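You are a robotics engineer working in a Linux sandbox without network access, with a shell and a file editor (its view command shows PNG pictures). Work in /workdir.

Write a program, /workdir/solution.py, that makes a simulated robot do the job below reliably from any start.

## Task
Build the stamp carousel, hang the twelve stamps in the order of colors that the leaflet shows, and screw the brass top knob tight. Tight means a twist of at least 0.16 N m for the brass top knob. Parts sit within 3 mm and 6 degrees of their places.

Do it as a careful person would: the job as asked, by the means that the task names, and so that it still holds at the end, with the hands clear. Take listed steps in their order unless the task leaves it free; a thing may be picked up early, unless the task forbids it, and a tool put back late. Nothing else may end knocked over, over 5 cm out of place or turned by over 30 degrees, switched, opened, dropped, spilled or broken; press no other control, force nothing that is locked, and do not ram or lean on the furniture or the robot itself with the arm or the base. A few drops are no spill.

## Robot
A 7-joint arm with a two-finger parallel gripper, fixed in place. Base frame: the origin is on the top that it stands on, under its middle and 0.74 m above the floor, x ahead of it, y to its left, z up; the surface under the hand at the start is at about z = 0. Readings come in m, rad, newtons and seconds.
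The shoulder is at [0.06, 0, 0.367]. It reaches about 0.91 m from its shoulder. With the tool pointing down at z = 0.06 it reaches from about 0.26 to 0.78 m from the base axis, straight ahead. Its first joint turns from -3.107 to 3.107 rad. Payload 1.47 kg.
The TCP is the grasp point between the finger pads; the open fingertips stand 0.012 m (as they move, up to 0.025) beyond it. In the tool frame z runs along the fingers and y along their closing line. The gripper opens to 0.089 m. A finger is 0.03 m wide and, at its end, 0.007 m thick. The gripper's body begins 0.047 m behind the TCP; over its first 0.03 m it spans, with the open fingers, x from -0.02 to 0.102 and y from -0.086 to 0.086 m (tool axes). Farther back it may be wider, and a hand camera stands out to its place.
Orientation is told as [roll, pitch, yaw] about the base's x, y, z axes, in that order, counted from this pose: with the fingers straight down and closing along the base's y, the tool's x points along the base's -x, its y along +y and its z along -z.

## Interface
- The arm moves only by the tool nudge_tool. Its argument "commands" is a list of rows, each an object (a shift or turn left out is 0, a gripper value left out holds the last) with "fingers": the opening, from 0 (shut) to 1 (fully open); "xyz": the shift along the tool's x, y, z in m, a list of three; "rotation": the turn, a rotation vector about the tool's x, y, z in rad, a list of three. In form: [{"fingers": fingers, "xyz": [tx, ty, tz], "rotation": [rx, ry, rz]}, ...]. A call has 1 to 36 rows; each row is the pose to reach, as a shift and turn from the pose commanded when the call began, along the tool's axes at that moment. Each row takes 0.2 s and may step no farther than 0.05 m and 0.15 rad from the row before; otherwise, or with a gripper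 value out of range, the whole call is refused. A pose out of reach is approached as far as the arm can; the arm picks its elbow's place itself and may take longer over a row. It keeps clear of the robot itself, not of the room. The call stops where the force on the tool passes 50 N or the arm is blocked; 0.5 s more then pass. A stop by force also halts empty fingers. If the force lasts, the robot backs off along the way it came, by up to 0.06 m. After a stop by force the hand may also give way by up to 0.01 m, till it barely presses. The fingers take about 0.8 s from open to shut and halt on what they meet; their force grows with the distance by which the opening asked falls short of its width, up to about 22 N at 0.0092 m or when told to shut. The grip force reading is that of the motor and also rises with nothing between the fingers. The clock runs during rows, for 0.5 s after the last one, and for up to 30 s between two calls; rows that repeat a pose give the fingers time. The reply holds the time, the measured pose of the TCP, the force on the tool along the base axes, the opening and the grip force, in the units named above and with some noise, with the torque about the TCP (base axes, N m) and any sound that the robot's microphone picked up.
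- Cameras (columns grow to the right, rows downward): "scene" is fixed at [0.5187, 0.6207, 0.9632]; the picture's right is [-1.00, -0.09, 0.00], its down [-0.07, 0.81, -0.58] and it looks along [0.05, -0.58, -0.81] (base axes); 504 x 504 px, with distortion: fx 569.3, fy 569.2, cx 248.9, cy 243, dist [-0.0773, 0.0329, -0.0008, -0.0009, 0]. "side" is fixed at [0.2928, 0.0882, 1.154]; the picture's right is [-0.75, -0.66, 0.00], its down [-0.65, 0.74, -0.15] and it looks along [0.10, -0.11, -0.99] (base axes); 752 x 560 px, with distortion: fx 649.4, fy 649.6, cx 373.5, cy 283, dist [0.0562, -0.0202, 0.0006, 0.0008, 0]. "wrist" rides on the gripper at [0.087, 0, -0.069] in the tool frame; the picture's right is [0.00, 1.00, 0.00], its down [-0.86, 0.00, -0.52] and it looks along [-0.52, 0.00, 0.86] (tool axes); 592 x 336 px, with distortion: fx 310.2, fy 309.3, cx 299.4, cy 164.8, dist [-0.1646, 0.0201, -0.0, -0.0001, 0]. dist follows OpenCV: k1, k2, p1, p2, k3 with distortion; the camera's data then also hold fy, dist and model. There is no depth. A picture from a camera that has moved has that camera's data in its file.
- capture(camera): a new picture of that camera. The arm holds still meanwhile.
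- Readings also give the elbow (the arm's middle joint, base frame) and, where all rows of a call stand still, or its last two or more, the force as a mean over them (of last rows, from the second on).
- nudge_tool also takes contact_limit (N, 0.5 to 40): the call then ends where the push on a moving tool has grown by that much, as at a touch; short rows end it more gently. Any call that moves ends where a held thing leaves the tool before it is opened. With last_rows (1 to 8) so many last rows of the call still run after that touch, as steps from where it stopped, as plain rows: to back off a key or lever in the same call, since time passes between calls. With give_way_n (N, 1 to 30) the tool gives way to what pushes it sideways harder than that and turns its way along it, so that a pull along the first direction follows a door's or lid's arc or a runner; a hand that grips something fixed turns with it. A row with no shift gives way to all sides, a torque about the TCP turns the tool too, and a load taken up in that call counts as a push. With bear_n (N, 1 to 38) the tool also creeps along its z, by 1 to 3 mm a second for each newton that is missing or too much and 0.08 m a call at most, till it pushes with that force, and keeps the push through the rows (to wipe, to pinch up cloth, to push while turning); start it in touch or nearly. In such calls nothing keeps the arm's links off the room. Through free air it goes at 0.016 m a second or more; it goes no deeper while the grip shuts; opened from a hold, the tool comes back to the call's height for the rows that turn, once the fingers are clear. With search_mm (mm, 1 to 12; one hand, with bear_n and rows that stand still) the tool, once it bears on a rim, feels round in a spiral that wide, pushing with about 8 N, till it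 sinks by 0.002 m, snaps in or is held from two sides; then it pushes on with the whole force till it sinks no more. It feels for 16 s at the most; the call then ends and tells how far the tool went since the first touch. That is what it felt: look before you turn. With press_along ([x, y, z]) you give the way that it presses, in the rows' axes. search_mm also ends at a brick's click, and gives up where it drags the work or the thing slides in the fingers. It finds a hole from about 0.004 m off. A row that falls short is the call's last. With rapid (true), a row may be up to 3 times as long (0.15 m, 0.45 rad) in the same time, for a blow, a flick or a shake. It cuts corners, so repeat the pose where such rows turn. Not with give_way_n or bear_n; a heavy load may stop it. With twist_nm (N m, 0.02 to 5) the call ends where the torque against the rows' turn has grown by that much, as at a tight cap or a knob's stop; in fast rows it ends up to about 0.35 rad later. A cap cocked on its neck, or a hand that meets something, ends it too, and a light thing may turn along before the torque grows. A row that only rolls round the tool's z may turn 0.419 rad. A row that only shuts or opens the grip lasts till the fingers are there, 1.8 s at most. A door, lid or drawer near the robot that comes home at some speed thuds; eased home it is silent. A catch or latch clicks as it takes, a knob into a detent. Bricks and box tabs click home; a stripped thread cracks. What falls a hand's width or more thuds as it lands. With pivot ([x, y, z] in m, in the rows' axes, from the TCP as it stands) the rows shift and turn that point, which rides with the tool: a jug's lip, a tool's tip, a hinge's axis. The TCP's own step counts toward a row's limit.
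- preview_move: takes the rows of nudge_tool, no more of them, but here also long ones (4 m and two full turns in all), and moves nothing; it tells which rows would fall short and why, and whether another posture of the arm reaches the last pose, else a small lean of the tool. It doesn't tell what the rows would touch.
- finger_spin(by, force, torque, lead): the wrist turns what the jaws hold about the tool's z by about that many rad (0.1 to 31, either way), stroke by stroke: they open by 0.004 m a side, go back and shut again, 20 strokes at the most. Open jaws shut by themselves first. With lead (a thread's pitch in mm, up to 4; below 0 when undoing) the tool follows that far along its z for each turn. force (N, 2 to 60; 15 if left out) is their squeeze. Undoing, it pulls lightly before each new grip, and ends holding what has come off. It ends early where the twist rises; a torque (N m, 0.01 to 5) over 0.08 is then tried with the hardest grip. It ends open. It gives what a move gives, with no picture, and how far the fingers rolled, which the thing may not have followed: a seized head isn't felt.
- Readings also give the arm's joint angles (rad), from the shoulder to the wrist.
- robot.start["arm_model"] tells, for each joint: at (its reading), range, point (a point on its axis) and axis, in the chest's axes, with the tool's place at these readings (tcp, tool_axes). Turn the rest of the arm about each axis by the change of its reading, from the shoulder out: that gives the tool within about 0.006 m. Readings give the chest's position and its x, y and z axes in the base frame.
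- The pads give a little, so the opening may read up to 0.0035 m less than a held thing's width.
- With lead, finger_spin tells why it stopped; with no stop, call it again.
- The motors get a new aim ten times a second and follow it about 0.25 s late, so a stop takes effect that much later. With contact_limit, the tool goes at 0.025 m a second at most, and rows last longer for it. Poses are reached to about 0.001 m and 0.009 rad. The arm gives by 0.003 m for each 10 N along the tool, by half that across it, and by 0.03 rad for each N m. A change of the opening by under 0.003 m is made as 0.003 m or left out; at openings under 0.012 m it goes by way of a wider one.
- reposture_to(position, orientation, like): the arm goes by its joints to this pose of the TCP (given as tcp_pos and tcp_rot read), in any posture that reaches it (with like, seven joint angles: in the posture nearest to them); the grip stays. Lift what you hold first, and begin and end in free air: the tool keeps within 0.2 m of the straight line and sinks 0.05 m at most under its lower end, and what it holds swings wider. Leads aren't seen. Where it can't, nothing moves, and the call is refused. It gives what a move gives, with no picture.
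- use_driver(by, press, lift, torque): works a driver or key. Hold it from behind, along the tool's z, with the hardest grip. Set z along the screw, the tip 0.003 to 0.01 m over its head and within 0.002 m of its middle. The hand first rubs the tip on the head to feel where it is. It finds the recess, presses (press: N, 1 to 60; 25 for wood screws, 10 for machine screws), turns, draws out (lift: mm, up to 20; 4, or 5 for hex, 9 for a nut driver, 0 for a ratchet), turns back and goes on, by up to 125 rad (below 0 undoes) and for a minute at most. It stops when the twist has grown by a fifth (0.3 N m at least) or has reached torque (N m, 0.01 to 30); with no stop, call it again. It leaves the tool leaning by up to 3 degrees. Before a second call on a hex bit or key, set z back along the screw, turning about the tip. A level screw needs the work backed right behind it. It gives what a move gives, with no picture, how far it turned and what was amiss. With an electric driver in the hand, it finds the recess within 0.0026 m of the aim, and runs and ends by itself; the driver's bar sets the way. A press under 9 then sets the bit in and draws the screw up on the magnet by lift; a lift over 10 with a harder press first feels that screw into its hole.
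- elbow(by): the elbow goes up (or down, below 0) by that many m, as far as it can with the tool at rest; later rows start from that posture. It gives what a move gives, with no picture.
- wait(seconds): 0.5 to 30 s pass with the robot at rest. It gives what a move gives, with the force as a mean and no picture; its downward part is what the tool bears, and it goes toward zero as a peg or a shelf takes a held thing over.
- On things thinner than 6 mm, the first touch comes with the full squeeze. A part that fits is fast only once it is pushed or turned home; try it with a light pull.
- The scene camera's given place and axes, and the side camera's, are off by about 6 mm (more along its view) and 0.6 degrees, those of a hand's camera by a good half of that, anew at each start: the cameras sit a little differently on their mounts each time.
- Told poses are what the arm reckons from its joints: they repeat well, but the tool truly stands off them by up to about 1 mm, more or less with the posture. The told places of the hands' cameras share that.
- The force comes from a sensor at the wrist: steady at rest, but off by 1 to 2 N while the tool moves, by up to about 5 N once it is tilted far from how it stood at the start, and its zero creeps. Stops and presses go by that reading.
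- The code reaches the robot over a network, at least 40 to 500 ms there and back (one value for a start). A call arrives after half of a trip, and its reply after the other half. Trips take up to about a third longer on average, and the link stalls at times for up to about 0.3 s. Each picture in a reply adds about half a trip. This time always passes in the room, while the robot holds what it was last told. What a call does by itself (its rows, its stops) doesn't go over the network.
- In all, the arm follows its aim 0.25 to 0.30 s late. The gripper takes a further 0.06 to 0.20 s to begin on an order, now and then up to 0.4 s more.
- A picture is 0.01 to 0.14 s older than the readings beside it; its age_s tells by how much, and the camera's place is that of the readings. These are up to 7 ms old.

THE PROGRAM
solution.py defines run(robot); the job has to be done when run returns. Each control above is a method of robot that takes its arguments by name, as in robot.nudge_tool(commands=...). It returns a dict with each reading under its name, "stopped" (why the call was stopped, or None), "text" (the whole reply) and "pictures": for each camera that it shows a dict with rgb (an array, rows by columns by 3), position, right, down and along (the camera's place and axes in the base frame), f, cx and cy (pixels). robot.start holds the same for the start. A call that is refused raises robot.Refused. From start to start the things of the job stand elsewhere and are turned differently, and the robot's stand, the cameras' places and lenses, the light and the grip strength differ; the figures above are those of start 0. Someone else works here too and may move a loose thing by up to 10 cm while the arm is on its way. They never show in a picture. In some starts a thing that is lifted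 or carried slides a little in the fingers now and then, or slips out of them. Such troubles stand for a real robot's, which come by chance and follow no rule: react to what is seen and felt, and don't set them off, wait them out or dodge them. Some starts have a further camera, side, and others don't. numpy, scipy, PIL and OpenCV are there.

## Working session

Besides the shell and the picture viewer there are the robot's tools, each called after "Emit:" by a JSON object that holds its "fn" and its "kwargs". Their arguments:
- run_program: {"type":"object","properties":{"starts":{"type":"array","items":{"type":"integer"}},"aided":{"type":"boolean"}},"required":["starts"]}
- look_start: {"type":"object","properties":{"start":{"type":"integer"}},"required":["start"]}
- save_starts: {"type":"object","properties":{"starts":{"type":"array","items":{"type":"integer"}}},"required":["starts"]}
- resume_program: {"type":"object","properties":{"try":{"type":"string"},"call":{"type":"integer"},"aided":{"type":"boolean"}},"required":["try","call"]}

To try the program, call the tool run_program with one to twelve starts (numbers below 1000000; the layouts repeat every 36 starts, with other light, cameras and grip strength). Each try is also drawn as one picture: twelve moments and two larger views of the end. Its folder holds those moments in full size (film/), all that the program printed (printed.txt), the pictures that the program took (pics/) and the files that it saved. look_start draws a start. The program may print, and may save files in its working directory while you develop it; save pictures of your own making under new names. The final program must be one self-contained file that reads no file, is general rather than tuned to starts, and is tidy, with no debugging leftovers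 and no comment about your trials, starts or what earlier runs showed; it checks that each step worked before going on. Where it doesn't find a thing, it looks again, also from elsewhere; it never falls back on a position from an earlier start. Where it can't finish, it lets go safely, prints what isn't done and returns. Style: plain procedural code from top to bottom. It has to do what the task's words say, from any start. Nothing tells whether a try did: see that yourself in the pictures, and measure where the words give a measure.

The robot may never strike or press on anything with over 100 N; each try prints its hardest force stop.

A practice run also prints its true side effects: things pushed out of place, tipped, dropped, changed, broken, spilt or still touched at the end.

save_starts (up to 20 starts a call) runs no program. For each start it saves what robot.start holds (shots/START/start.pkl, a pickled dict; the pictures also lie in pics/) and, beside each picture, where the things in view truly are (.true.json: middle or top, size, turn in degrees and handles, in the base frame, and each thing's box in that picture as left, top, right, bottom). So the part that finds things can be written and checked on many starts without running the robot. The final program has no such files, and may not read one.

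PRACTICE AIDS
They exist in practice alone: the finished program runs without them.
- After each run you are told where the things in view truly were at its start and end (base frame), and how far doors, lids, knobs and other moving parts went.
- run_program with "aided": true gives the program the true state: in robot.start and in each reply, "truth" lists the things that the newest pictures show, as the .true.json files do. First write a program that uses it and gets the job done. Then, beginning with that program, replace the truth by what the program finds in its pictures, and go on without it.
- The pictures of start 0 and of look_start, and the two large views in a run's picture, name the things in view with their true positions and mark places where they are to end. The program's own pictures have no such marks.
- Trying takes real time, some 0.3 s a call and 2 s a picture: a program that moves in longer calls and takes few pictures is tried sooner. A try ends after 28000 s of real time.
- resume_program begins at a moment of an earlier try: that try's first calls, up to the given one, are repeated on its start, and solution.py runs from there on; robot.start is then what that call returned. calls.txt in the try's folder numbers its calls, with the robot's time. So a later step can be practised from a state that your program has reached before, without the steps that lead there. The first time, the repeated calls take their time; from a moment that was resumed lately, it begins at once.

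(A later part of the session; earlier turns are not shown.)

```bash
cd /workdir && cat src/c_vision.py src/d_finding.py
```

```text
# ---------------------------------------------------------------- pictures

def nearest_rotation(matrix):
    u, _, v = np.linalg.svd(np.array(matrix, float))
    return u @ v


def told_camera(picture):
    """The place of a picture's camera and its axes (right, down, along) as columns."""
    return np.array(picture['position'], float), nearest_rotation([picture['right'], picture['down'], picture['along']]).T


def box_corners(xs, ys, zs):
    return np.array([(x, y, z) for x in xs for y in ys for z in zs])


def finger_hulls(opening):
    """Convex blocks, in the tool frame, that cover what the hand camera sees of the fingers."""
    tip = fingertip(opening)
    blocks = []
    for side in (-1, 1):
        inner = opening / 2
        pad = np.vstack([box_corners((-0.015, 0.015), side * np.array([inner, inner + 0.007]), [tip]),
                         box_corners((-0.015, 0.015), side * np.array([inner, inner + 0.014]), [tip - 0.010, tip - 0.045])])
        knuckle = box_corners((-0.015, 0.016), side * np.array([inner + 0.002, inner + 0.028]), [tip - 0.037, tip - 0.06])
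        blocks += [pad, knuckle]
    return blocks


def fingertip(opening):
    """How far the fingertips stand beyond the TCP."""
    return 0.025 - 0.013 * (opening / 0.089) ** 3


def develop(picture, focal, size):
    """Turns a picture into an undistorted view with the given focal length and size."""
    lens = np.array([[picture['f'], 0, picture['cx']], [0, picture.get('fy', picture['f']), picture['cy']], [0, 0, 1]])
    centre = np.array(size) / 2
    ideal = np.array([[focal, 0, centre[0]], [0, focal, centre[1]], [0, 0, 1]])
    map_x, map_y = cv2.initUndistortRectifyMap(lens, np.array(picture.get('dist', np.zeros(5)), float), None, ideal,
                                               size, cv2.CV_32FC1)
    rgb = np.asarray(picture['rgb'], np.float32)
    rows, columns = rgb.shape[:2]
    image = np.clip(cv2.remap(rgb, map_x, map_y, cv2.INTER_CUBIC, borderMode=cv2.BORDER_REPLICATE), 0, 255)
    inside = (map_x > 3) & (map_x < columns - 4) & (map_y > 3) & (map_y < rows - 4)
    tone = cv2.GaussianBlur(np.sqrt(image / np.percentile(rgb, 75) + 0.03), (0, 0), 0.7).astype(np.float32)
    return {'rgb': image, 'tone': tone, 'free': inside, 'focal': focal, 'centre': centre}


def fixed_view(picture):
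    place, axes = told_camera(picture)
    view = develop(picture, picture['f'], np.shape(picture['rgb'])[1::-1])
    return dict(view, tool_p=np.zeros(3), tool_R=np.eye(3), mount={'p': place, 'R': axes})


def hand_view(picture, told, mount, opening):
    """A view from the hand camera, with the fingers masked; told is the mount that the picture's data assume."""
    place, axes = told_camera(picture)
    tool_R = axes @ told['R'].T
    view = dict(develop(picture, 310.0, (760, 420)), tool_p=place - tool_R @ told['p'], tool_R=tool_R, mount=mount)
    fingers = np.zeros(view['free'].shape, np.uint8)
    for block in finger_hulls(opening):
        cv2.fillConvexPoly(fingers, cv2.convexHull(project(in_hand(view), block).astype(np.int32)), 1)
    view['free'] &= cv2.dilate(fingers, np.ones((2 * mount['slack'] + 1,) * 2, np.uint8)) == 0
    return view


def in_hand(view):
    """The same view with the tool frame as its world."""
    return dict(view, tool_p=np.zeros(3), tool_R=np.eye(3))


def camera_of(view):
    return view['tool_p'] + view['tool_R'] @ view['mount']['p'], view['tool_R'] @ view['mount']['R']


def project(view, points):
    place, axes = camera_of(view)
    local = (points - place) @ axes
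    return view['centre'] + view['focal'] * local[..., :2] / np.maximum(local[..., 2:], 1e-3)


def sample(image, pixels):
    """Bilinear samples at an array of pixels (rows by columns by 2)."""
    return cv2.remap(image, pixels.astype(np.float32), None, cv2.INTER_LINEAR, borderMode=cv2.BORDER_CONSTANT)


def is_free(view, pixels):
    rows, columns = view['free'].shape
    u, v = np.round(pixels[..., 0]).astype(int), np.round(pixels[..., 1]).astype(int)
    within = (u >= 0) & (u < columns) & (v >= 0) & (v < rows)
    return within & view['free'][np.clip(v, 0, rows - 1), np.clip(u, 0, columns - 1)]


# ---------------------------------------------------------------- outlines

def hull_indices(pixels):
    return cv2.convexHull(pixels.astype(np.float32), returnPoints=False).ravel()


def covered(pixels, hull, margin):
    """Which pixels lie in a convex polygon or within the margin of it."""
    if len(hull) < 3:
        return np.zeros(len(pixels), bool)
    side = np.roll(hull, -1, 0) - hull
    outward = np.c_[side[:, 1], -side[:, 0]] / (np.linalg.norm(side, axis=1)[:, None] + 1e-9)
    return (pixels @ outward.T - (hull * outward).sum(1)).max(1) < margin


def along_polygon(view, corners, spacing):
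    """Evenly spread points on a closed polygon, with the side that each lies on and its normal in the picture."""
    pixels = project(view, corners)
    side = np.roll(pixels, -1, 0) - pixels
    length = np.linalg.norm(side, axis=1) + 1e-9
    ends = np.cumsum(length)
    count = int(np.clip(ends[-1] / spacing, 10, 400 / spacing))
    marks = (np.arange(count) + 0.5) * ends[-1] / count
    index = np.searchsorted(ends, marks)
    share = 1 - (ends[index] - marks) / length[index]
    points = corners[index] + share[:, None] * (np.roll(corners, -1, 0) - corners)[index]
    return points, index, np.c_[side[index, 1], -side[index, 0]] / length[index, None]


def hidden(view, points, thing):
    """Which points a thing hides in a view."""
    place, axes = camera_of(view)
    meshes = list(MESHES[thing['kind']])
    if thing['kind'] in RACKS:
        meshes.append(np.vstack([DISCS[thing['kind']], DISCS[thing['kind']] + DISC * UP]))
    pixels, behind = project(view, points), np.zeros(len(points), bool)
    for mesh in meshes:
        corners = thing['p'] + mesh @ thing['R'].T
        nearest = ((corners - place) @ axes[:, 2]).min()
        hull = project(view, corners)
        if nearest > 0.01 and np.all(hull.max(0) > pixels.min(0)) and np.all(hull.min(0) < pixels.max(0)):
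            behind |= (covered(pixels, hull[hull_indices(hull)], 2.0) & ((points - place) @ axes[:, 2] > nearest)
                       & (points[:, 2] < corners[:, 2].max()))
    return behind


def outline(view, thing, others=(), spacing=2.0):
    """Points of a thing that make edges in a view, and the edges' normals in the picture."""
    place, axes = camera_of(view)
    eye = (place - thing['p']) @ thing['R']
    meshes = MESHES[thing['kind']]
    pieces, hulls = [], []
    for mesh in meshes:
        corners = thing['p'] + mesh @ thing['R'].T
        pixels = project(view, corners)
        order = hull_indices(pixels)
        hulls.append(pixels[order])
        flat = np.ptp(mesh[:, 2]) == 0
        if len(order) < 3 or (flat and eye[2] < mesh[0, 2] + 0.008) or ((corners - place) @ axes[:, 2]).min() < 0.02:
            pieces.append((np.zeros((0, 3)), np.zeros((0, 2))))
        else:
            pieces.append(along_polygon(view, corners[order], spacing)[::2])
    gaps = [abs(eye[2] - mesh[:, 2].mean()) for mesh in meshes]
    if thing['kind'] in RACKS:
        disc = DISCS[thing['kind']] + DISC * UP
        points, index, normals = along_polygon(view, thing['p'] + disc @ thing['R'].T, spacing / 2)
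        wall = np.cross(np.roll(disc, -1, 0) - disc, UP)
        facing = (wall * (eye - disc)).sum(1) / np.linalg.norm(wall, axis=1) / abs(eye[2])
        clean = facing[index] < 0.12
        pieces.append((points[clean], normals[clean]))
        gaps.append(np.inf)
    kept = []
    for k, (points, normals) in enumerate(pieces):
        pixels = project(view, points)
        keep = np.ones(len(points), bool)
        for j, hull in enumerate(hulls):
            if gaps[j] < gaps[k] and np.ptp(meshes[j][:, 2]) > 0:
                keep &= ~covered(pixels, hull, 1.5)
        kept.append((points[keep], normals[keep]))
    points, normals = np.vstack([k[0] for k in kept]), np.vstack([k[1] for k in kept])
    for other in others:
        if len(points) and other is not thing and np.linalg.norm((other['p'] - thing['p'])[:2]) < 0.25:
            keep = ~hidden(view, points, other)
            points, normals = points[keep], normals[keep]
    return points, normals


# ---------------------------------------------------------------- fitting outlines to edges

def edge_offsets(view, pixels, normals, reach):
    """For each pixel, how far along its normal the best edge lies, and how clear that edge is (0 to 1)."""
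    steps = np.arange(-reach - 1, reach + 1.01, 0.5)
    tangents = np.c_[-normals[:, 1], normals[:, 0]]
    lines = pixels[:, None] + steps[None, :, None] * normals[:, None]
    profile = sum(sample(view['tone'], lines + shift * tangents[:, None]) for shift in (-1, 0, 1)) / 3
    across = (sample(view['tone'], lines + tangents[:, None]) - sample(view['tone'], lines - tangents[:, None]))[:, 1:-1] / 2
    slope = np.linalg.norm(profile[:, 2:] - profile[:, :-2], axis=2)
    left, middle, right = slope[:, :-2], slope[:, 1:-1], slope[:, 2:]
    aligned = middle > 1.5 * np.linalg.norm(across, axis=2)[:, 1:-1]
    clearness = middle ** 2 / (middle ** 2 + 0.025 ** 2) * ((middle >= left) & (middle > right) & aligned)
    best = np.argmax(clearness * middle ** 0.25 * np.exp(-0.5 * (steps[2:-2] / reach) ** 2), 1)
    pick = np.arange(len(pixels)), best
    bend = np.minimum(left[pick] - 2 * middle[pick] + right[pick], -1e-6)
    return steps[2:-2][best] + np.clip(0.25 * (left[pick] - right[pick]) / bend, -0.5, 0.5), clearness[pick]


def edge_pairs(view, thing, others, reach):
    """Pairs a thing's outline with the edges near it: points in the thing's own frame, and where they are seen."""
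    points, normals = outline(view, thing, others)
    pixels = project(view, points)
    seen = is_free(view, pixels)
    points, normals, pixels = points[seen], normals[seen], pixels[seen]
    offsets, clearness = edge_offsets(view, pixels, normals, reach) if len(points) else (np.zeros(0), np.zeros(0))
    return {'view': view, 'own': (points - thing['p']) @ thing['R'], 'normals': normals, 'clearness': clearness,
            'offsets': offsets, 'seen': pixels + offsets[:, None] * normals}


def adjust(things, pairs, leeway, moved, tolerance):
    """One least-squares step on the things' poses and the camera's mount, in units of their leeway."""
    normal, right = np.eye(len(leeway)), -moved
    for k, thing in enumerate(things):
        columns = np.r_[6 * k:6 * k + 6, len(leeway) - 6:len(leeway)]
        for pair in pairs[k]:
            mount, normals = pair['view']['mount'], pair['normals']
            arms = pair['own'] @ thing['R'].T
            offsets = ((pair['seen'] - project(pair['view'], thing['p'] + arms)) * normals).sum(1)
            place, axes = camera_of(pair['view'])
            local = (thing['p'] + arms - place) @ axes
            slope = pair['view']['focal'] * np.c_[normals, -(normals * local[:, :2]).sum(1) / local[:, 2]] / local[:, 2:]
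            world = slope @ axes.T
            slopes = np.c_[world, np.cross(arms, world), -slope, -np.cross(local, slope)] * leeway[columns]
            weighted = slopes.T * pair['clearness'] / (1 + (offsets / tolerance) ** 2)
            normal[np.ix_(columns, columns)] += weighted @ slopes
            right[columns] += weighted @ offsets
    step = np.linalg.solve(normal, right)
    changes = (step * leeway).reshape(-1, 6)
    for thing, change in zip(things, changes):
        thing['p'] = thing['p'] + change[:3]
        thing['R'] = turn(change[3:]) @ thing['R']
    if changes[-1].any():
        mount['p'] = mount['p'] + mount['R'] @ changes[-1, :3]
        mount['R'] = mount['R'] @ turn(changes[-1, 3:])
    return moved + step


def fit(views, things, freedom, others=(), mount_freedom=np.zeros(6), reaches=(4, 3, 2, 2, 1.5, 1.5)):
    """Moves things, and the camera on its mount if asked, till their outlines lie on the edges in the views.

    freedom gives the leeway of a thing along and about x, y and z. Each thing gets a 'match': the share
    of its outline that lies on edges."""
    leeway = np.r_[np.tile(freedom, len(things)), mount_freedom]
    moved = np.zeros(len(leeway))
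    for reach in reaches:
        pairs = [[edge_pairs(view, thing, others, reach) for view in views] for thing in things]
        for _ in range(2):
            moved = adjust(things, pairs, leeway, moved, 0.4 * reach)
    for thing, found in zip(things, pairs):
        hits = np.concatenate([pair['clearness'] * (np.abs(pair['offsets']) < 1.1) for pair in found])
        thing['match'] = hits.sum() / max(len(hits), 25)


# ---------------------------------------------------------------- searching for things

def edge_field(view, blur):
    """The edge direction at each pixel as a doubled angle, as long as the edge is clear."""
    if ('field', blur) not in view:
        tone = cv2.GaussianBlur(view['tone'], (0, 0), 0.6 * blur)
        gx, gy = cv2.Sobel(tone, -1, 1, 0, scale=blur / 8), cv2.Sobel(tone, -1, 0, 1, scale=blur / 8)
        xx, xy, yy = (gx * gx).sum(2), (gx * gy).sum(2), (gy * gy).sum(2)
        power = xx + yy
        floor = 0.02 ** 2 + 0.3 * cv2.dilate(power, np.ones((2 * int(blur) + 3,) * 2, np.uint8))
        field = np.dstack([1.3 * (xx - yy) / (power + floor), 2.6 * xy / (power + floor), np.ones_like(xx)])
        view['field', blur] = (field * view['free'][..., None]).astype(np.float32)
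    return view['field', blur]


def scan(views, thing, shifts, step):
    """How well a thing's outline lies on edges when it is moved by each of the shifts."""
    total, weight = np.zeros(len(shifts)), np.zeros(len(shifts))
    for view in views:
        place, axes = camera_of(view)
        ends = thing['p'] + np.outer([0, HEIGHTS[thing['kind']]], thing['R'][:, 2])
        depth = np.mean((ends - place) @ axes[:, 2])
        if depth < 0.03 or np.all(np.abs(project(view, ends) / view['centre'] - 1).max(1) > 1.3 + 12 * step / depth):
            continue
        blur = min(2 ** (np.round(2 * np.log2(max(0.6 * step * view['focal'] / depth, 1))) / 2), 8)
        points, normals = outline(view, thing, spacing=6.0)
        if len(points) < 6:
            continue
        found = sample(edge_field(view, blur), project(view, points + shifts[:, None]))
        total += (found[..., 0] @ (normals[:, 0] ** 2 - normals[:, 1] ** 2)
                  + found[..., 1] @ (2 * normals[:, 0] * normals[:, 1])) / len(points)
        weight += found[..., 2].mean(1)
    return total / (weight + 0.25)


def square(half, step):
    line = np.arange(-round(half / step), round(half / step) + 1) * step
    return np.array([(x, y, 0.0) for x in line for y in line])


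def candidates(views, thing, span, step, count, turns=(0.0,), known=()):
    """The most likely poses of a thing within a span of where it is, best first, apart from known things."""
    tile = min(span, 12 * step)
    shifts = square(tile, step)
    found = []
    for middle in square(np.ceil((span - tile) / (2 * tile) - 0.01) * 2 * tile, 2 * tile):
        if np.linalg.norm(middle) > span + tile:
            continue
        places = middle_of(thing) + middle + shifts
        taken = sum(np.linalg.norm((places - middle_of(other))[:, :2], axis=1) < RADII[other['kind']] + 0.005 for other in known)
        for angle in turns:
            R = turn(UP * angle) @ thing['R']
            trial = dict(thing, R=R, p=middle_of(thing) + middle - HEIGHTS[thing['kind']] / 2 * R[:, 2])
            scores = scan(views, trial, shifts, step) - taken
            for _ in range(min(count, 4)):
                best = np.argmax(scores)
                found.append(dict(trial, p=trial['p'] + shifts[best], score=scores[best]))
                scores[np.linalg.norm(shifts - shifts[best], axis=1) < 0.02] = -1
    chosen = []
    for trial in sorted(found, key=lambda f: -f['score']):
        if len(chosen) < count and all(np.linalg.norm(middle_of(trial) - middle_of(c)) > 0.015 for c in chosen):
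            chosen.append(trial)
    return chosen


FLAT = np.array([0.02, 0.02, 0, 0, 0, 0])
FLAT_TURNING = np.array([0.02, 0.02, 0, 0, 0, 0.2])
FALLEN = np.array([0.02, 0.02, 0.001, 0.03, 0.03, 0.2])


def freedom_of(thing):
    if not is_upright(thing):
        return FALLEN
    return FLAT_TURNING if thing['kind'] in RACKS else FLAT


def settle(views, thing, others=(), span=0.004):
    """A copy of a thing, fitted to the views near where it is believed to be."""
    turns = (0.0,) if is_upright(thing) else np.linspace(-0.3, 0.3, 7)
    if thing['kind'] in RACKS:
        turns = np.arange(-0.5, 0.5, 0.05 / pitch_of(thing['kind'])) * pitch_of(thing['kind'])
    best = candidates(views, thing, span, 0.001 if span < 0.013 and len(turns) == 1 else 0.002, 1, turns)[0]
    fit(views, [best], freedom_of(thing), [other for other in others if other is not thing])
    return best


MOUNT_LEEWAY = np.array([0.003, 0.003, 0.005, 0.006, 0.006, 0.006])


def calibrate(views, things):
    """Finds where the hand camera truly sits, as that place from which all views agree on the things."""
    pairs = []
    for thing in things:
        others = [other for other in things if other is not thing]
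        copies = [settle([view], thing, others, 0.012) for view in views]
        pairs.append([edge_pairs(view, copy, others, 1.5) for view, copy in zip(views, copies) if copy['match'] > 0.5])
    leeway = np.r_[np.tile(FLAT, len(things)), MOUNT_LEEWAY]
    moved = np.zeros(len(leeway))
    for tolerance in (8, 6, 4, 2, 1, 1):
        moved = adjust(things, pairs, leeway, moved, tolerance)
    fit(views, things, FLAT, things, MOUNT_LEEWAY, (2, 1.5, 1.5))



LEAST_MATCH = dict({kind: 0.55 for kind in SLICES}, dish=0.4)
# A round part on its side: how far its axis is turned from the vertical, and the height of its foot's middle.
ON_ITS_SIDE = {'stamp': (1.67, 0.0156), 'long sleeve': (np.pi / 2, 0.01), 'short sleeve': (np.pi / 2, 0.01), 'knob': (np.pi / 2, 0.014)}


def is_seen(thing):
    return thing['match'] > LEAST_MATCH[thing['kind']]


def discover(views, kind, centre, span, count, known, fallen=False):
    """Up to so many things of a kind within a span of the centre that aren't among the known ones, clearest first."""
    guess = make_thing(kind, [centre[0], centre[1], 0 if kind == 'stand' else TRAY_FLOOR])
    turns = np.arange(0, pitch_of(kind), 0.13) if kind in RACKS else (0.0,)
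    found = candidates(views, guess, span, 0.006 if RADII[kind] > 0.05 else 0.004, count + 4, turns, known)
    if fallen and kind in ON_ITS_SIDE:
        tilt, height = ON_ITS_SIDE[kind]
        guess = dict(guess, p=np.array([centre[0], centre[1], height + TRAY_FLOOR / 2]), R=turn([0, tilt, 0]))
        found += candidates(views, guess, span, 0.004, count + 4, np.arange(0, 2 * np.pi, np.pi / 12), known)
    for thing in found:
        fit(views, [thing], freedom_of(thing), known)
    accepted = []
    for thing in sorted(filter(is_seen, found), key=lambda t: -t['match'] - t['score']):
        if all(np.linalg.norm((middle_of(thing) - middle_of(other))[:2]) > 0.8 * (RADII[kind] + RADII[other['kind']])
               for other in accepted + list(known)):
            accepted.append(thing)
    return accepted[:count]


# ---------------------------------------------------------------- colours

def head_colour(views, stamp):
    """The logarithm of a stamp head's colour; None if no view shows it."""
    colours = []
    for view in views:
        pixels = project(view, stamp['p'] + 0.046 * stamp['R'][:, 2] + square(0.005, 0.001) @ camera_of(view)[1].T)
        if is_free(view, pixels).all():
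            colours.append(np.median(sample(view['rgb'], pixels[None])[0], 0))
    return np.log(np.median(colours, 0) + 12) if colours else None


def colour_gaps(first, second):
    """How unlike each of the first colours is to each of the second; brightness counts less than hue."""
    gaps = np.array(first)[:, None] - np.array(second)[None]
    return np.linalg.norm(gaps - 0.65 * gaps.mean(2, keepdims=True), axis=2)


# ---------------------------------------------------------------- the leaflet

def on_sheet(leaflet, x, y):
    """Points of the leaflet's sheet, counted from the middle of its lower edge."""
    axes = leaflet['R'] @ SHEET_LEAN
    return leaflet['p'] + x[..., None] * axes[:, 0] + y[..., None] * axes[:, 1]


def drawn_panels(views, leaflet):
    """How much darker the middles of a sheet's twelve panels are than their sides."""
    x, y = np.meshgrid(np.linspace(-0.15, 0.15, 4), np.linspace(0.045, 0.215, 3))
    dx, dy = np.meshgrid(np.r_[-0.046, -0.042, np.linspace(-0.02, 0.02, 5), 0.042, 0.046], np.linspace(-0.02, 0.02, 5))
    points = on_sheet(leaflet, x.reshape(-1, 1) + dx.ravel(), y.reshape(-1, 1) + dy.ravel())
    middle = np.abs(dx.ravel()) < 0.03
    contrasts = []
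    for view in views:
        pixels = project(view, points)
        tones = sample(view['tone'], pixels).min(2)[is_free(view, pixels).all(1)]
        if len(tones):
            contrasts += list(np.clip(np.percentile(tones[:, ~middle], 25, axis=1) - tones[:, middle].mean(1), -0.05, 0.1))
    return sum(contrasts) / (len(contrasts) + 6) / 0.1


def find_leaflet(views, centre):
    """The leaflet, standing anywhere about the centre with its face to the robot's side; None if it isn't seen."""
    guess = make_thing('leaflet', centre, np.arctan2(centre[1], centre[0]) - np.pi / 2)
    found = candidates(views, guess, 0.5, 0.016, 30, np.arange(-2.0, 2.0, 0.07))
    for leaflet in found:
        fit(views, [leaflet], FLAT_TURNING, reaches=(12, 8, 6, 4, 3, 2))
        leaflet['score'] = leaflet['match'] * drawn_panels(views, leaflet)
    best = max(found, key=lambda leaflet: leaflet['score'])
    return best if best['score'] > 0.12 else None


PLAN_PLACE, PLAN_RADIUS = (0.151, 0.047), 70


def plan_picture(view, leaflet):
    """The leaflet's round drawing from above, seen square-on at two pixels a millimetre; None if it isn't seen."""
    x, y = np.meshgrid(np.arange(-150, 151) / 2000, np.arange(150, -151, -1) / 2000)
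    pixels = project(view, on_sheet(leaflet, PLAN_PLACE[0] + x, PLAN_PLACE[1] + y))
    sheet = sample(view['rgb'], pixels)
    distance = np.hypot(*np.mgrid[-80:81, -80:81]) / PLAN_RADIUS
    rings = np.array([(170, 120, 40), (25, 25, 25), (110, 110, 110), (210, 210, 210)], np.float32)
    pattern = cv2.GaussianBlur(rings[np.searchsorted([0.175, 0.46, 1.0], distance)], (0, 0), 2)
    likeness = cv2.matchTemplate(sheet, pattern, cv2.TM_CCOEFF_NORMED)
    row, column = np.unravel_index(np.argmax(likeness), likeness.shape)
    window = np.s_[row:row + 161, column:column + 161]
    if likeness.max() < 0.6 or not is_free(view, pixels[window][distance < 0.9]).all():
        return None
    return sheet[window]


def plan_colours(picture):
    """The colours in the drawing, counter-clockwise: eight on the large rack, then four on the small one."""
    spots = [(k * np.pi / 4, 0.79) for k in range(8)] + [(k * np.pi / 2, 0.53) for k in range(4)]
    middles = np.array([80 + PLAN_RADIUS * radius * np.array([np.sin(angle), np.cos(angle)]) for angle, radius in spots])
    return np.log(np.median(sample(picture, middles[:, None] + square(3, 1)[:, :2]), 1) + 12)
```

```bash
cd /workdir && cat src/e_motion.py src/f_room.py
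```

```text
# ---------------------------------------------------------------- moving the arm

TOOL_DOWN = np.diag([-1.0, 1.0, -1.0])
ARM_AXIS = np.array([0.06, 0.0, 0.0])
FULL_OPENING = 0.089
# For each part: its width in the fingers, their opening round it, the lowest height on it that they may reach,
# and the lean of the hand that suits its place.
GRIPS = {
    'long sleeve': (0.020, 0.038, 0.020, 0.63), 'short sleeve': (0.020, 0.038, 0.008, 0.1),
    'large rack': (0.028, 0.046, 0.005, 0.68), 'small rack': (0.028, 0.046, 0.005, 0.58),
    'dish': (0.018, 0.034, 0.010, 0.0), 'knob': (0.028, 0.046, 0.004, 0.0), 'stamp': (0.0234, 0.040, 0.0385, 0.2),
}
state = {}


class Trouble(Exception):
    """A step didn't go as planned."""


def posture(yaw, lean=0.0):
    """Tool axes with the hand camera looking towards the yaw; a lean swings the fingers that way."""
    return turn(UP * yaw) @ turn([0, -lean, 0]) @ TOOL_DOWN


def azimuth(point):
    return np.arctan2(point[1] - ARM_AXIS[1], point[0] - ARM_AXIS[0])


def radius_of(point):
    return np.linalg.norm((point - ARM_AXIS)[:2])


def note(reply):
    state['reply'] = reply
    state['p'] = np.array(reply['tcp_pos'], float)
    state['R'] = Rotation.from_euler('xyz', reply['tcp_rot']).as_matrix() @ TOOL_DOWN
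    return reply


def to_arm(p, R):
    """A tool pose as azimuth, radius, height, roll against the arm's plane, and two tilts."""
    local = turn(-UP * azimuth(p)) @ R
    hinge = np.cross(-UP, local[:, 2])
    tilt = hinge * np.arccos(np.clip(-local[2, 2], -1, 1)) / (np.linalg.norm(hinge) + 1e-12)
    level = turn(-tilt) @ local
    roll = np.arctan2(-level[1, 0], -level[0, 0]) % (2 * np.pi) - 2 * np.pi
    return np.array([azimuth(p), radius_of(p), p[2], roll, tilt[0], tilt[1]])


def from_arm(c):
    return (ARM_AXIS + c[1] * heading(c[0]) + c[2] * UP,
            turn(UP * c[0]) @ turn([c[4], c[5], 0]) @ posture(c[3]))


def here_in_arm():
    """The present pose in arm terms, with the roll counted on the side where the last joint is."""
    c = to_arm(state['p'], state['R'])
    by_joint = -np.pi - state['reply']['joint angles'][6]
    c[3] = by_joint + wrap(c[3] - by_joint)
    return c


def rows_for(poses, opening=None):
    rows = [{'xyz': [float(v) for v in state['R'].T @ (p - state['p'])],
             'rotation': [float(v) for v in Rotation.from_matrix(state['R'].T @ R).as_rotvec()]} for p, R in poses]
    if opening is not None:
        for row in rows:
            row['fingers'] = float(np.clip(opening / FULL_OPENING, 0, 1))
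    return rows


def holding():
    return next((thing for thing in state['things'] if thing['where'] == 'hand'), None)


def in_world(held):
    """A held thing's pose is kept in the tool frame; this gives a copy of it in the base frame."""
    return dict(held, p=state['p'] + state['R'] @ held['p'], R=state['R'] @ held['R'])


def check_grip():
    held = holding()
    if held is not None and state['reply']['gripper_width'] < 0.6 * GRIPS[held['kind']][0]:
        held.update(in_world(held), where='lost')
        raise Trouble(f"the {held['name']} slipped out of the fingers")


def follow(robot, poses, opening=None, **options):
    """Goes through poses that lie at most a row apart; tells whether it got to the last one."""
    for first in range(0, len(poses), 36):
        part = poses[first:first + 36]
        note(robot.nudge_tool(commands=rows_for(part, opening), **options))
        check_grip()
        if state['reply']['stopped'] or np.linalg.norm(state['p'] - part[-1][0]) > 0.004:
            return False
    return True


def spaced(curve, step, legs=1):
    """Poses along a curve (a function of 0 to 1), close enough for rows, with a gentle start and end."""
    marks = np.linspace(0, 1, 8 * legs + 1)
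    probe = [curve(s) for s in marks]
    cost = [max(np.linalg.norm(b[0] - a[0]) / step, Rotation.from_matrix(a[1].T @ b[1]).magnitude() / 0.135, 1e-6)
            for a, b in zip(probe, probe[1:])]
    ends = np.r_[0, np.cumsum(cost)]
    count = int(np.ceil(ends[-1]))
    strides = np.r_[0.5, np.ones(count - 1), 0.5] if count > 2 else np.ones(count)
    return [curve(s) for s in np.interp(np.cumsum(strides) / strides.sum() * ends[-1], ends, marks)]


def straight(start, end, step):
    spin = Rotation.from_matrix(end[1] @ start[1].T).as_rotvec()
    return spaced(lambda s: (start[0] + s * (end[0] - start[0]), turn(s * spin) @ start[1]), step)


def through(stations, step):
    """Poses along a path whose stations are given in arm terms."""
    marks = np.linspace(0, 1, len(stations))
    return spaced(lambda s: from_arm([np.interp(s, marks, column) for column in np.transpose(stations)]), step, len(stations) - 1)


def line(robot, p, R=None, step=0.03, **options):
    """Moves the tool along a straight line."""
    goal = np.array(p, float), state['R'] if R is None else R
    return follow(robot, straight((state['p'], state['R']), goal, step), **options)


def set_fingers(robot, opening):
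    return note(robot.nudge_tool(commands=[{'fingers': opening / FULL_OPENING}]))['gripper_width']


def start_up(robot):
    """Notes the first readings and where the hand camera is told to sit on the tool."""
    state.clear()
    note(robot.start)
    place, axes = told_camera(robot.start['pictures']['wrist'])
    state['told'] = {'p': state['R'].T @ (place - state['p']), 'R': state['R'].T @ axes}
    state.update(mount=dict(state['told'], slack=10), things=[], stand=None, leaflet=None)


def look(robot):
    """Takes a picture with the hand camera."""
    picture = robot.capture(camera='wrist')['pictures']['wrist']
    return hand_view(picture, state['told'], state['mount'], state['reply']['gripper_width'])


def aimed(target, yaw, slant, distance):
    """The tool pose whose camera looks at a target towards the yaw, slanted from the vertical, from a distance."""
    R = posture(yaw, slant + 0.1 - np.arccos(state['told']['R'][2, 2]))
    place = target + distance * (np.cos(slant) * UP - np.sin(slant) * heading(yaw))
    return place - R @ state['told']['p'], R


# ---------------------------------------------------------------- keeping clear of things

SHOULDER = np.array([0.06, 0.0, 0.367])
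ABOVE_LOOSE_THINGS = 0.06


def surface_points(kind):
    """Points all over a part, about 6 mm apart."""
    profiles = [np.array(rings) / 1000 for rings in SLICES[kind]]
    if kind in RACKS:
        profiles.append(np.array([(0.02, DISC), (RACKS[kind][1], DISC)]))
    points = []
    for profile in profiles:
        for lower, upper in zip(profile, profile[1:]):
            for r, z in np.linspace(lower, upper, int(np.linalg.norm(upper - lower) / 0.008) + 2):
                points += [r * heading(a) + z * UP for a in np.linspace(0, 2 * np.pi, int(r / 0.0014) + 4, endpoint=False)]
    return np.array(points)


SURFACES = {kind: surface_points(kind) for kind in SLICES}
SURFACES['leaflet'] = box_corners(np.linspace(-0.211, 0.211, 30), np.linspace(0, 0.304, 22), [0]) @ SHEET_LEAN.T
# The edges of the plate that the arm stands on.
ROBOT_PLATE = np.vstack([box_corners([0.138], np.linspace(-0.128, 0.22, 60), [0.07, 0.085, 0.1]),
                         box_corners(np.linspace(-0.135, 0.138, 46), [-0.128, 0.22], [0.07, 0.085, 0.1])])


def hand_blocks(opening):
    """The hand as blocks in the tool frame, each from its lowest to its highest corner; the fingers come first."""
    tip, inner = fingertip(opening), opening / 2
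    finger = np.array([[(-0.015, inner, tip - 0.010), (0.015, inner + 0.009, tip)],
                       [(-0.015, inner, tip - 0.045), (0.015, inner + 0.014, tip - 0.008)],
                       [(-0.016, inner, tip - 0.060), (0.016, inner + 0.028, tip - 0.037)],
                       [(-0.020, inner, -0.077), (0.020, 0.055 + 0.35 * opening, tip - 0.05)]])
    body = np.array([[(-0.022, -0.05, -0.077), (0.022, 0.05, -0.047)], [(-0.03, -0.05, -0.11), (0.03, 0.05, -0.077)],
                     [(-0.04, -0.05, -0.17), (0.04, 0.05, -0.11)], [(-0.057, -0.016, -0.122), (-0.03, 0.016, -0.085)],
                     [(0.06, -0.023, -0.10), (0.102, 0.023, -0.067)], [(0.03, -0.023, -0.13), (0.112, 0.023, -0.085)],
                     [(-0.05, -0.05, -0.21), (0.05, 0.05, -0.17)], [(-0.085, -0.085, -0.31), (0.085, 0.085, -0.21)]])
    return np.vstack([np.stack([finger, np.sort(finger * (1, -1, 1), 1)], 1).reshape(-1, 2, 3), body])


def hand_corners(p, R, blocks):
    return p + np.where(box_corners(*[(0, 1)] * 3)[None], blocks[:, 1:], blocks[:, :1]).reshape(-1, 3) @ R.T


def things_at(*places):
    return [thing for thing in state['things'] if thing['where'] in places]


def in_sight():
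    """Everything that is known to stand on the table."""
    return things_at('table', 'stand', 'rack') + [state['stand']] * (state['stand'] is not None)


def cloud(things):
    return np.vstack([thing['p'] + SURFACES[thing['kind']] @ thing['R'].T for thing in things] + [np.zeros((0, 3))])


def obstacles(but=()):
    things = in_sight() + [state['leaflet']] * (state['leaflet'] is not None)
    return np.vstack([cloud([thing for thing in things if not any(thing is other for other in but)]), ROBOT_PLATE])


def room(p, R, opening, points, held=None):
    """The gap between points and the hand at a pose, with what it holds; at most 0.1."""
    local = (points - p) @ R
    local = local[np.all((local > (-0.2, -0.2, -0.36)) & (local < (0.2, 0.2, 0.16)), 1)]
    gaps = [0.1]
    if len(local):
        gaps += [np.sqrt((np.maximum(np.maximum(low - local, local - high), 0) ** 2).sum(1).min()) for low, high in hand_blocks(opening)]
        if held is not None:
            own = (local - middle_of(held)) @ held['R']
            gaps.append(np.hypot(np.maximum(np.hypot(own[:, 0], own[:, 1]) - RADII[held['kind']], 0),
                                 np.maximum(np.abs(own[:, 2]) - HEIGHTS[held['kind']] / 2, 0)).min())
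    return min(gaps)


def room_to_walls(p, R, opening):
    """The gap between the hand and the table, or the walls that may stand right behind the leaflet and at its far end."""
    corners = hand_corners(p, R, hand_blocks(opening)[4:])
    gaps = [corners[:, 2].min() - 0.006]
    leaflet = state['leaflet']
    if leaflet is not None:
        local = (corners - leaflet['p']) @ leaflet['R']
        away = -np.sign((state['stand']['p'] - leaflet['p']) @ leaflet['R'][:, 0])
        gaps += [0.165 - local[:, 1].max(), 0.235 - (away * local[:, 0]).max()]
    return min(gaps)


def within_reach(p, R):
    wrist = p - 0.247 * R[:, 2] - SHOULDER
    along = wrist @ R[:, 2]
    return (np.hypot(along, np.linalg.norm(wrist - along * R[:, 2]) - 0.076) < 0.638 and np.hypot(wrist[0], wrist[1]) > 0.215
            and 0.7 - 2 * np.pi < to_arm(p, R)[3] < -0.28)


def best_plan(plans, points):
    """The plan with the best mix of a low cost and room for the hand; None if none can be carried out.

    A plan has a 'cost', the 'poses' that it goes through and the fingers' 'opening'."""
    best, lowest = None, np.inf
    for plan in sorted(plans, key=lambda plan: plan['cost']):
        if plan['cost'] < lowest and all(within_reach(*pose) for pose in plan['poses']):
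            gap = min(min(room(*pose, plan['opening'], points), room_to_walls(*pose, plan['opening'])) for pose in plan['poses'])
            total = plan['cost'] + 0.03 / np.clip(gap, 0.001, 0.03) - 1
            if gap > 0.002 and total < lowest:
                best, lowest = dict(plan, room=gap), total
    return best


def lowest_point(p, R, opening, held):
    heights = hand_corners(p, R, hand_blocks(opening))[:, 2]
    if held is not None:
        heights = np.r_[heights, p[2] + cloud([held]) @ R[2]]
    return heights.min()


def restore_posture(robot):
    """Brings the elbow back over the line from the shoulder to the hand."""
    c = here_in_arm()
    try:
        note(robot.reposture_to(position=state['reply']['tcp_pos'], orientation=state['reply']['tcp_rot'],
                                like=[float(c[0]), -0.2, 0.0, 2.3, 0.0, 1.0, float(np.clip(-np.pi - c[3], -3, 3))]))
    except robot.Refused:
        return
    check_grip()


def route(p, R, opening, floor):
    """Stations in arm terms from here to a pose, raised as far as it takes to pass over what is in the way."""
    held, points = holding(), obstacles()
    stations = np.linspace(here_in_arm(), to_arm(p, R), 13)
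    for c in stations:
        c[2] += max(floor + 0.02 - lowest_point(*from_arm(c), opening, held), 0)
        while c[2] < 0.42 and room(*from_arm(c), opening, points, held) < 0.025:
            c[2] += 0.015
    heights = np.max([np.r_[stations[1:, 2], 0], stations[:, 2], np.r_[0, stations[:-1, 2]]], 0)
    stations[:, 2] = np.minimum(np.maximum.accumulate(heights), np.maximum.accumulate(heights[::-1])[::-1])
    return stations


def travel(robot, p, R, opening=None):
    """Takes the hand to a pose: up, round the arm's axis and down."""
    widest = max(state['reply']['gripper_width'], opening or 0)
    floor = ABOVE_LOOSE_THINGS if state['stand'] is not None and state['stand']['where'] == 'table' else ROD_TOP
    step = 0.042 if holding() is None else 0.032
    for attempt in range(3):
        stations = route(p, R, widest, floor)
        if abs(state['reply']['joint angles'][2]) > 0.7 or attempt > 0:
            line(robot, from_arm(stations[0])[0] + 0.025 * UP)
            restore_posture(robot)
            stations = route(p, R, widest, floor)
        here, first, last = (state['p'], state['R']), from_arm(stations[0]), from_arm(stations[-1])
        poses = straight(here, first, step) * bool(first[0][2] > here[0][2] + 0.002) + through(stations, step)
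        if follow(robot, poses + straight(last, (p, R), step) * bool(last[0][2] > p[2] + 0.0005), opening):
            return
        if state['reply']['stopped']:
            raise Trouble(f"the arm was stopped on its way: {state['reply']['stopped']}")
    raise Trouble("the arm can't get to where it has to be")
```

```bash
cd /workdir && cat src/g_looking.py src/i_run.py dev/dbg.py
```

```text
# ---------------------------------------------------------------- looking round

def look_at(robot, target, yaw, slant=0.5, distance=0.31):
    """Takes a picture of a place, looking as nearly towards the yaw as there is room for; None if there is none."""
    held = holding()
    opening = FULL_OPENING if held is None else None
    plans = [{'cost': abs(change) + 8 * farther + abs(flatter), 'opening': FULL_OPENING,
              'poses': [aimed(target, yaw + change, slant + flatter, distance + farther)]}
             for change in np.arange(-12, 12) * np.pi / 12 for farther in (0, 0.05, 0.12) for flatter in (0, 0.25, 0.5)]
    plan = best_plan(plans, obstacles())
    if plan is None:
        return None
    travel(robot, *plan['poses'][0], opening)
    return look(robot)


def look_twice(robot, target, rolls=(-1.1, -2.5), **options):
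    """Pictures of a place from two sides."""
    rolls = sorted(rolls, key=lambda roll: abs(roll - here_in_arm()[3]))
    views = [look_at(robot, target, azimuth(target) + roll, **options) for roll in rolls]
    return [view for view in views if view is not None]


def arrange():
    """Puts what is on the carousel where the stand and the racks' turns say that it is."""
    for thing in things_at('stand'):
        thing['p'] = state['stand']['p'] * (1, 1, 0) + thing['seat'] * UP
    for stamp in things_at('rack'):
        stamp.update(p=hanging_place(stamp['rack'], slot_angle(stamp)), R=np.eye(3))


def slot_angle(stamp):
    return yaw_of(stamp['rack']) + stamp['slot'] * pitch_of(stamp['rack']['kind'])


def hanging_place(rack, angle):
    return rack['p'] + RACKS[rack['kind']][3] * heading(angle) + (DISC - HEAD_UNDERSIDE) * UP


def carousel():
    return things_at('stand', 'rack') + [in_world(held) for held in things_at('hand')]


def stand_in(views, span):
    """The stand as the views show it within a span of where it was; None if they don't."""
    stand = state['stand']
    racks = [thing for thing in things_at('stand') if thing['kind'] == 'large rack']
    guide = racks[0] if racks else stand
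    turns = np.arange(0, np.pi / 4, 0.1) if racks else (0.0,)
    found = []
    for guess in candidates(views, guide, span, 0.004, 4, turns):
        shift = guess['p'] - guide['p']
        others = [dict(thing, p=thing['p'] + shift) for thing in things_at('stand')] + [in_world(held) for held in things_at('hand')]
        found.append(settle(views, dict(stand, p=stand['p'] + shift), others, 0.005))
    best = max(found, key=lambda thing: thing['match'])
    return best if best['match'] > 0.5 else None


def measure_rod(robot):
    """Takes the stand's place from two near pictures of its rod, and gives them; finds the stand first if it has gone."""
    stand = state['stand']
    for attempt in range(4):
        if attempt > 0 or stand['where'] == 'lost':
            stand['where'] = 'lost'
            views = look_twice(robot, stand['p'] + 0.1 * UP, (-1.1 - attempt, -2.5 - attempt), distance=0.36 + 0.04 * attempt)
            found = stand_in(views, 0.15 + 0.05 * attempt)
            if found is None:
                continue
            stand.update(p=found['p'], where='table')
            arrange()
        views = look_twice(robot, stand['p'] + 0.17 * UP, distance=0.23 if holding() is None else 0.28)
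        found = settle(views, stand, carousel(), 0.008)
        if all(settle([view], found, carousel(), 0.002)['match'] > 0.5 for view in views):
            stand['p'] = found['p']
            arrange()
            return views
    raise Trouble("the stand can't be found")


def look_round(robot):
    """Finds the stand and the leaflet, and gives four pictures, all round, from over the stand."""
    pictures = robot.start['pictures']
    views = [fixed_view(pictures[name]) for name in pictures if name != 'wrist']
    views.append(hand_view(pictures['wrist'], state['told'], state['mount'], state['reply']['gripper_width']))
    line(robot, [*state['p'][:2], 0.38])
    for attempt in range(4):
        place = candidates(views, make_thing('stand', [0.35, 0, 0]), 0.55, 0.008, 1)[0]['p']
        views = []
        for roll in np.radians([-45, -135, -225, -315]):
            travel(robot, place + 0.4 * UP, posture(azimuth(place) + roll, 0.14 + 0.05 * attempt), FULL_OPENING)
            views.append(look(robot))
        stands = discover(views[1:], 'stand', place, 0.2, 1, [])
        if stands:
            calibrate(views, stands)
            state['leaflet'] = find_leaflet(views, stands[0]['p'])
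            if state['leaflet'] is not None:
                state['stand'] = dict(stands[0], where='table')
                return views
        views.append(fixed_view(robot.capture(camera='scene')['pictures']['scene']))
    raise Trouble("the stand and the leaflet can't be found")


STOCK = {'large rack': 1, 'small rack': 1, 'dish': 1, 'stamp': 12, 'long sleeve': 2, 'knob': 1, 'short sleeve': 1}


def take_stock(views, kinds):
    """Notes all loose parts of these kinds that the views show."""
    state['things'] = []
    for kind in kinds:
        found = discover(views, kind, state['stand']['p'], 0.55, STOCK[kind], in_sight())
        state['things'] += [dict(thing, name=kind, where='table') for thing in found if is_on_the_table(thing)]


def is_on_the_table(thing):
    """Whether a thing is neither behind the leaflet nor in the robot's foot, where only a false likeness can be."""
    x, y, _ = (middle_of(thing) - state['leaflet']['p']) @ state['leaflet']['R']
    return y < (0 if abs(x) < 0.2 else 0.17) and radius_of(thing['p']) > 0.11


def survey(robot):
    """Finds all parts, and where the hand camera truly sits."""
    wide = look_round(robot)
    take_stock(wide, ('large rack', 'small rack', 'dish', 'stamp'))
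    groups = [[thing['p'] for thing in state['things'] if (thing['kind'] == 'stamp') == stamps] for stamps in (False, True)]
    near = []
    for group, rolls in zip(groups, ((-5.5, -1.1), (-1.5, -2.8))):
        if group:
            near += look_twice(robot, np.mean(group, 0), rolls)
    rod = measure_rod(robot)
    calibrate(wide + near + rod, [state['stand']] + [thing for thing in state['things'] if thing['kind'] != 'dish'])
    state['mount']['slack'] = 6
    fit(rod, [state['stand']], FLAT)
    fit(wide + near + rod, [state['leaflet']], FLAT_TURNING)
    take_stock(wide + near, STOCK)
    for thing in state['things']:
        if thing['kind'] == 'stamp':
            thing['colour'] = head_colour(near + rod, thing)
    state['things'] = [thing for thing in state['things'] if thing.get('colour', 0) is not None]
    for kind, count in STOCK.items():
        for _ in range(count - sum(thing['kind'] == kind for thing in state['things'])):
            state['things'].append(dict(make_thing(kind, state['stand']['p']), name=kind, where='lost'))
            hunt(robot, state['things'][-1])


def read_leaflet(robot):
    """Gives each stamp the rack and the slot that the leaflet's drawing from above shows for its colour."""
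    leaflet = state['leaflet']
    stamps = [thing for thing in state['things'] if thing['kind'] == 'stamp']
    heads = np.array([stamp['colour'] for stamp in stamps])
    for aside, distance in ((-0.9, 0.25), (-0.5, 0.3), (-1.2, 0.28)):
        view = look_at(robot, on_sheet(leaflet, *np.array(PLAN_PLACE)), yaw_of(leaflet) + np.pi / 2 + aside, 0.62, distance)
        picture = None if view is None else plan_picture(view, leaflet)
        if picture is not None:
            dots = plan_colours(picture)
            gaps = colour_gaps(dots - dots.mean(0), heads - heads.mean(0))
            places, order = linear_sum_assignment(gaps ** 2)
            if gaps[places, order].max() < 0.45:
                for place, k in zip(places, order):
                    rack = part('large rack' if place < 8 else 'small rack')
                    stamps[k].update(rack=rack, slot=place % 8, name=f"stamp for slot {place % 8 + 1} of the {rack['name']}")
                return
    raise Trouble("the order of the colours can't be read")


def part(kind):
    return next(thing for thing in state['things'] if thing['kind'] == kind and (kind in RACKS or thing['where'] != 'stand'))


def recognise(views, found, wanted):
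    """The part that a newly found thing is: the wanted one, unless it is a stamp more like another that has gone."""
    colour = head_colour(views, found) if found['kind'] == 'stamp' else None
    if colour is None:
        return wanted
    if 'colour' not in wanted:
        wanted['colour'] = colour
    gone = [thing for thing in things_at('lost', 'table') if 'colour' in thing
            and (thing['where'] == 'lost' or not is_seen(settle(views, thing, in_sight())))]
    return gone[np.argmin(colour_gaps([colour], [thing['colour'] for thing in gone]))]


def hunt(robot, thing):
    """Looks for a part that isn't where it was, standing or fallen: first there, then farther and farther round."""
    thing['where'] = 'lost'
    last = middle_of(thing) * (1, 1, 0)
    rings = [(0, 1), (0.2, 6), (0.42, 10)]
    for place in [last + radius * heading(2 * np.pi * k / count) for radius, count in rings for k in range(count)]:
        if not is_on_the_table(make_thing('knob', place)) or radius_of(place) > 0.9:
            continue
        views = look_twice(robot, place, distance=0.34)
        for guess in [guess for view in views for guess in discover([view], thing['kind'], place, 0.2, 2, in_sight(), fallen=True)]:
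            if not is_on_the_table(guess):
                continue
            close = look_twice(robot, middle_of(guess), distance=0.24)
            for found in discover(close, thing['kind'], middle_of(guess), 0.04, 1, in_sight(), fallen=True):
                recognise(close, found, thing).update(p=found['p'], R=found['R'], where='table')
            if thing['where'] == 'table':
                return
    raise Trouble(f"the {thing['name']} can't be found")


# ---------------------------------------------------------------- the job

def persist(step, robot, *arguments):
    """Carries out a step, starting it anew when something goes wrong on the way."""
    for attempt in range(6):
        try:
            return step(robot, *arguments)
        except Trouble as trouble:
            print(f'Trouble: {trouble}.')
            if attempt == 5:
                raise


def add(robot, kind, seat):
    """Puts the next part of a kind on the rod."""
    thing = max((t for t in things_at('table', 'lost') if t['kind'] == kind), key=lambda t: radius_of(t['p']))
    thing['seat'] = seat
    persist(screw_on if kind == 'knob' else mount, robot, thing)


def run(robot):
    start_up(robot)
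    state['vacated'] = []
    try:
        survey(robot)
        read_leaflet(robot)
        add(robot, 'long sleeve', 0.022)
        add(robot, 'large rack', 0.072)
        fill_rack(robot, part('large rack'))
        measure_rod(robot)
        add(robot, 'long sleeve', 0.092)
        add(robot, 'small rack', 0.142)
        fill_rack(robot, part('small rack'))
        measure_rod(robot)
        add(robot, 'short sleeve', 0.162)
        add(robot, 'dish', 0.188)
        add(robot, 'knob', 0.2235)
        look_twice(robot, state['stand']['p'] + 0.12 * UP, slant=0.7)
        print('Done.')
    except Trouble as trouble:
        print(f'Not done: {trouble}.')

# ---- debugging wrapper (development only)
import pickle as _pk, time as _time, traceback as _tb, builtins as _bi
np.set_printoptions(precision=4,suppress=True,linewidth=220)
_log=open('log.txt','w',buffering=1); _depth=[0]
def L(*a): _bi.print(*a,file=_log)
def print(*a): L('PRINT',*a); _bi.print('t%.0f'%state['reply']['time'],*a)
def _short(a):
    if isinstance(a,dict) and 'kind' in a: return '%s@%s'%(a.get('name',a['kind']),np.round(a['p'],4))
    if isinstance(a,dict) and 'poses' in a: return str({k:round(float(v),3) for k,v in a.items() if k!='poses'})
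    if isinstance(a,(float,np.floating)): return '%.4f'%a
    if isinstance(a,(str,int,bool)): return str(a)
    if isinstance(a,np.ndarray) and a.size<=3: return str(a)
    return ''
def _trace(name):
    f=globals()[name]
    def g(*a,**k):
        L('>'*(_depth[0]+1),name,*[s for s in map(_short,a) if s]); _depth[0]+=1; old=state.get('tag'); state['tag']=name
        try: r=f(*a,**k)
        finally: _depth[0]-=1; state['tag']=old
        notes=[(key,state.pop(key)) for key in list(state) if key.endswith(' seen') or key=='in hand']
        if notes or _short(r): L('<'*(_depth[0]+1),name,_short(r),*['%s: %s'%(k,' '.join(map(_short,v))) for k,v in notes])
        if name in('survey','read_leaflet'): L(*[_short(t)+' m%.2f'%t.get('match',0) for t in state['things']+[state['stand'],state['leaflet']]]); L('mount',state['mount']['p']-state['told']['p'],Rotation.from_matrix(state['told']['R'].T@state['mount']['R']).as_rotvec())
        return r
    globals()[name]=g
for _n in 'survey look_round measure_rod read_leaflet hunt plan_grasp pick lift release see_in_hand put_down thread lower_to see_rack hang seat_stamp screw_on restore_posture'.split()+globals().get('_MORE',[]):
    if _n in globals(): _trace(_n)
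def _plain(t): return {k:v for k,v in t.items() if k!='rack'}
class Spy:
    def __init__(s,r): s.r=r; s.start=r.start; s.Refused=r.Refused; s.n=0; s.k=0; s.truth=r.start.get('truth')
    def __getattr__(s,name):
        f=getattr(s.r,name)
        def g(**kw):
            try: r=f(**kw)
            except s.Refused as e: L('   REFUSED',name,e); raise
            s.n+=1
            if name=='capture':
                for c,p in r['pictures'].items():
                    p=dict(p); p['w']=state['reply']['gripper_width']; p['truth']=r.get('truth'); p['tag']=state.get('tag',''); p['n']=s.n; p['mount']=dict(state.get('mount',{})); p['told']=state.get('told'); p['camera']=c
                    p['things']=[_plain(t) for t in state['things']]; p['stand']=state['stand']; p['leaflet']=state['leaflet']; p['rgb']=cv2.imencode('.png',p['rgb'])[1]
                    s.k+=1; _pk.dump(p,open('v%03d.pkl'%s.k,'wb')); L('   [%d] picture v%03d %s'%(s.n,s.k,c))
            else:
                ex=[l[:150] for l in r['text'].split('\n') if l.split(':')[0] not in ('time','tcp_pos','tcp_rot','contact_force','moment','gripper_width','gripper_force','joint angles','elbow','chest position','chest axes',"joints allow a turn about the tool's z of",'mean force')]
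                ex=[l.replace('the force on the tool changed by as much as was asked; the commanded pose now lies on the row\'s line, as far along as the tool got','touch') for l in ex]
                L('   [%d] %s%s t%.0f'%(s.n,name[:5],len(kw.get('commands',[])),r['time']),r['tcp_pos'],np.round(r['tcp_rot'],2).tolist(),'F',r['contact_force'],'w',r['gripper_width'],'q',np.round(r['joint angles'],1).tolist(),*ex)
                if 'heard' in r['text']: _bi.print('t%.0f'%r['time'],[l for l in ex if 'heard' in l])
            return r
        return g
_run=run
def run(robot):
    try: _run(Spy(robot))
    except Exception: L(_tb.format_exc()); _bi.print(_tb.format_exc()[-500:])
```

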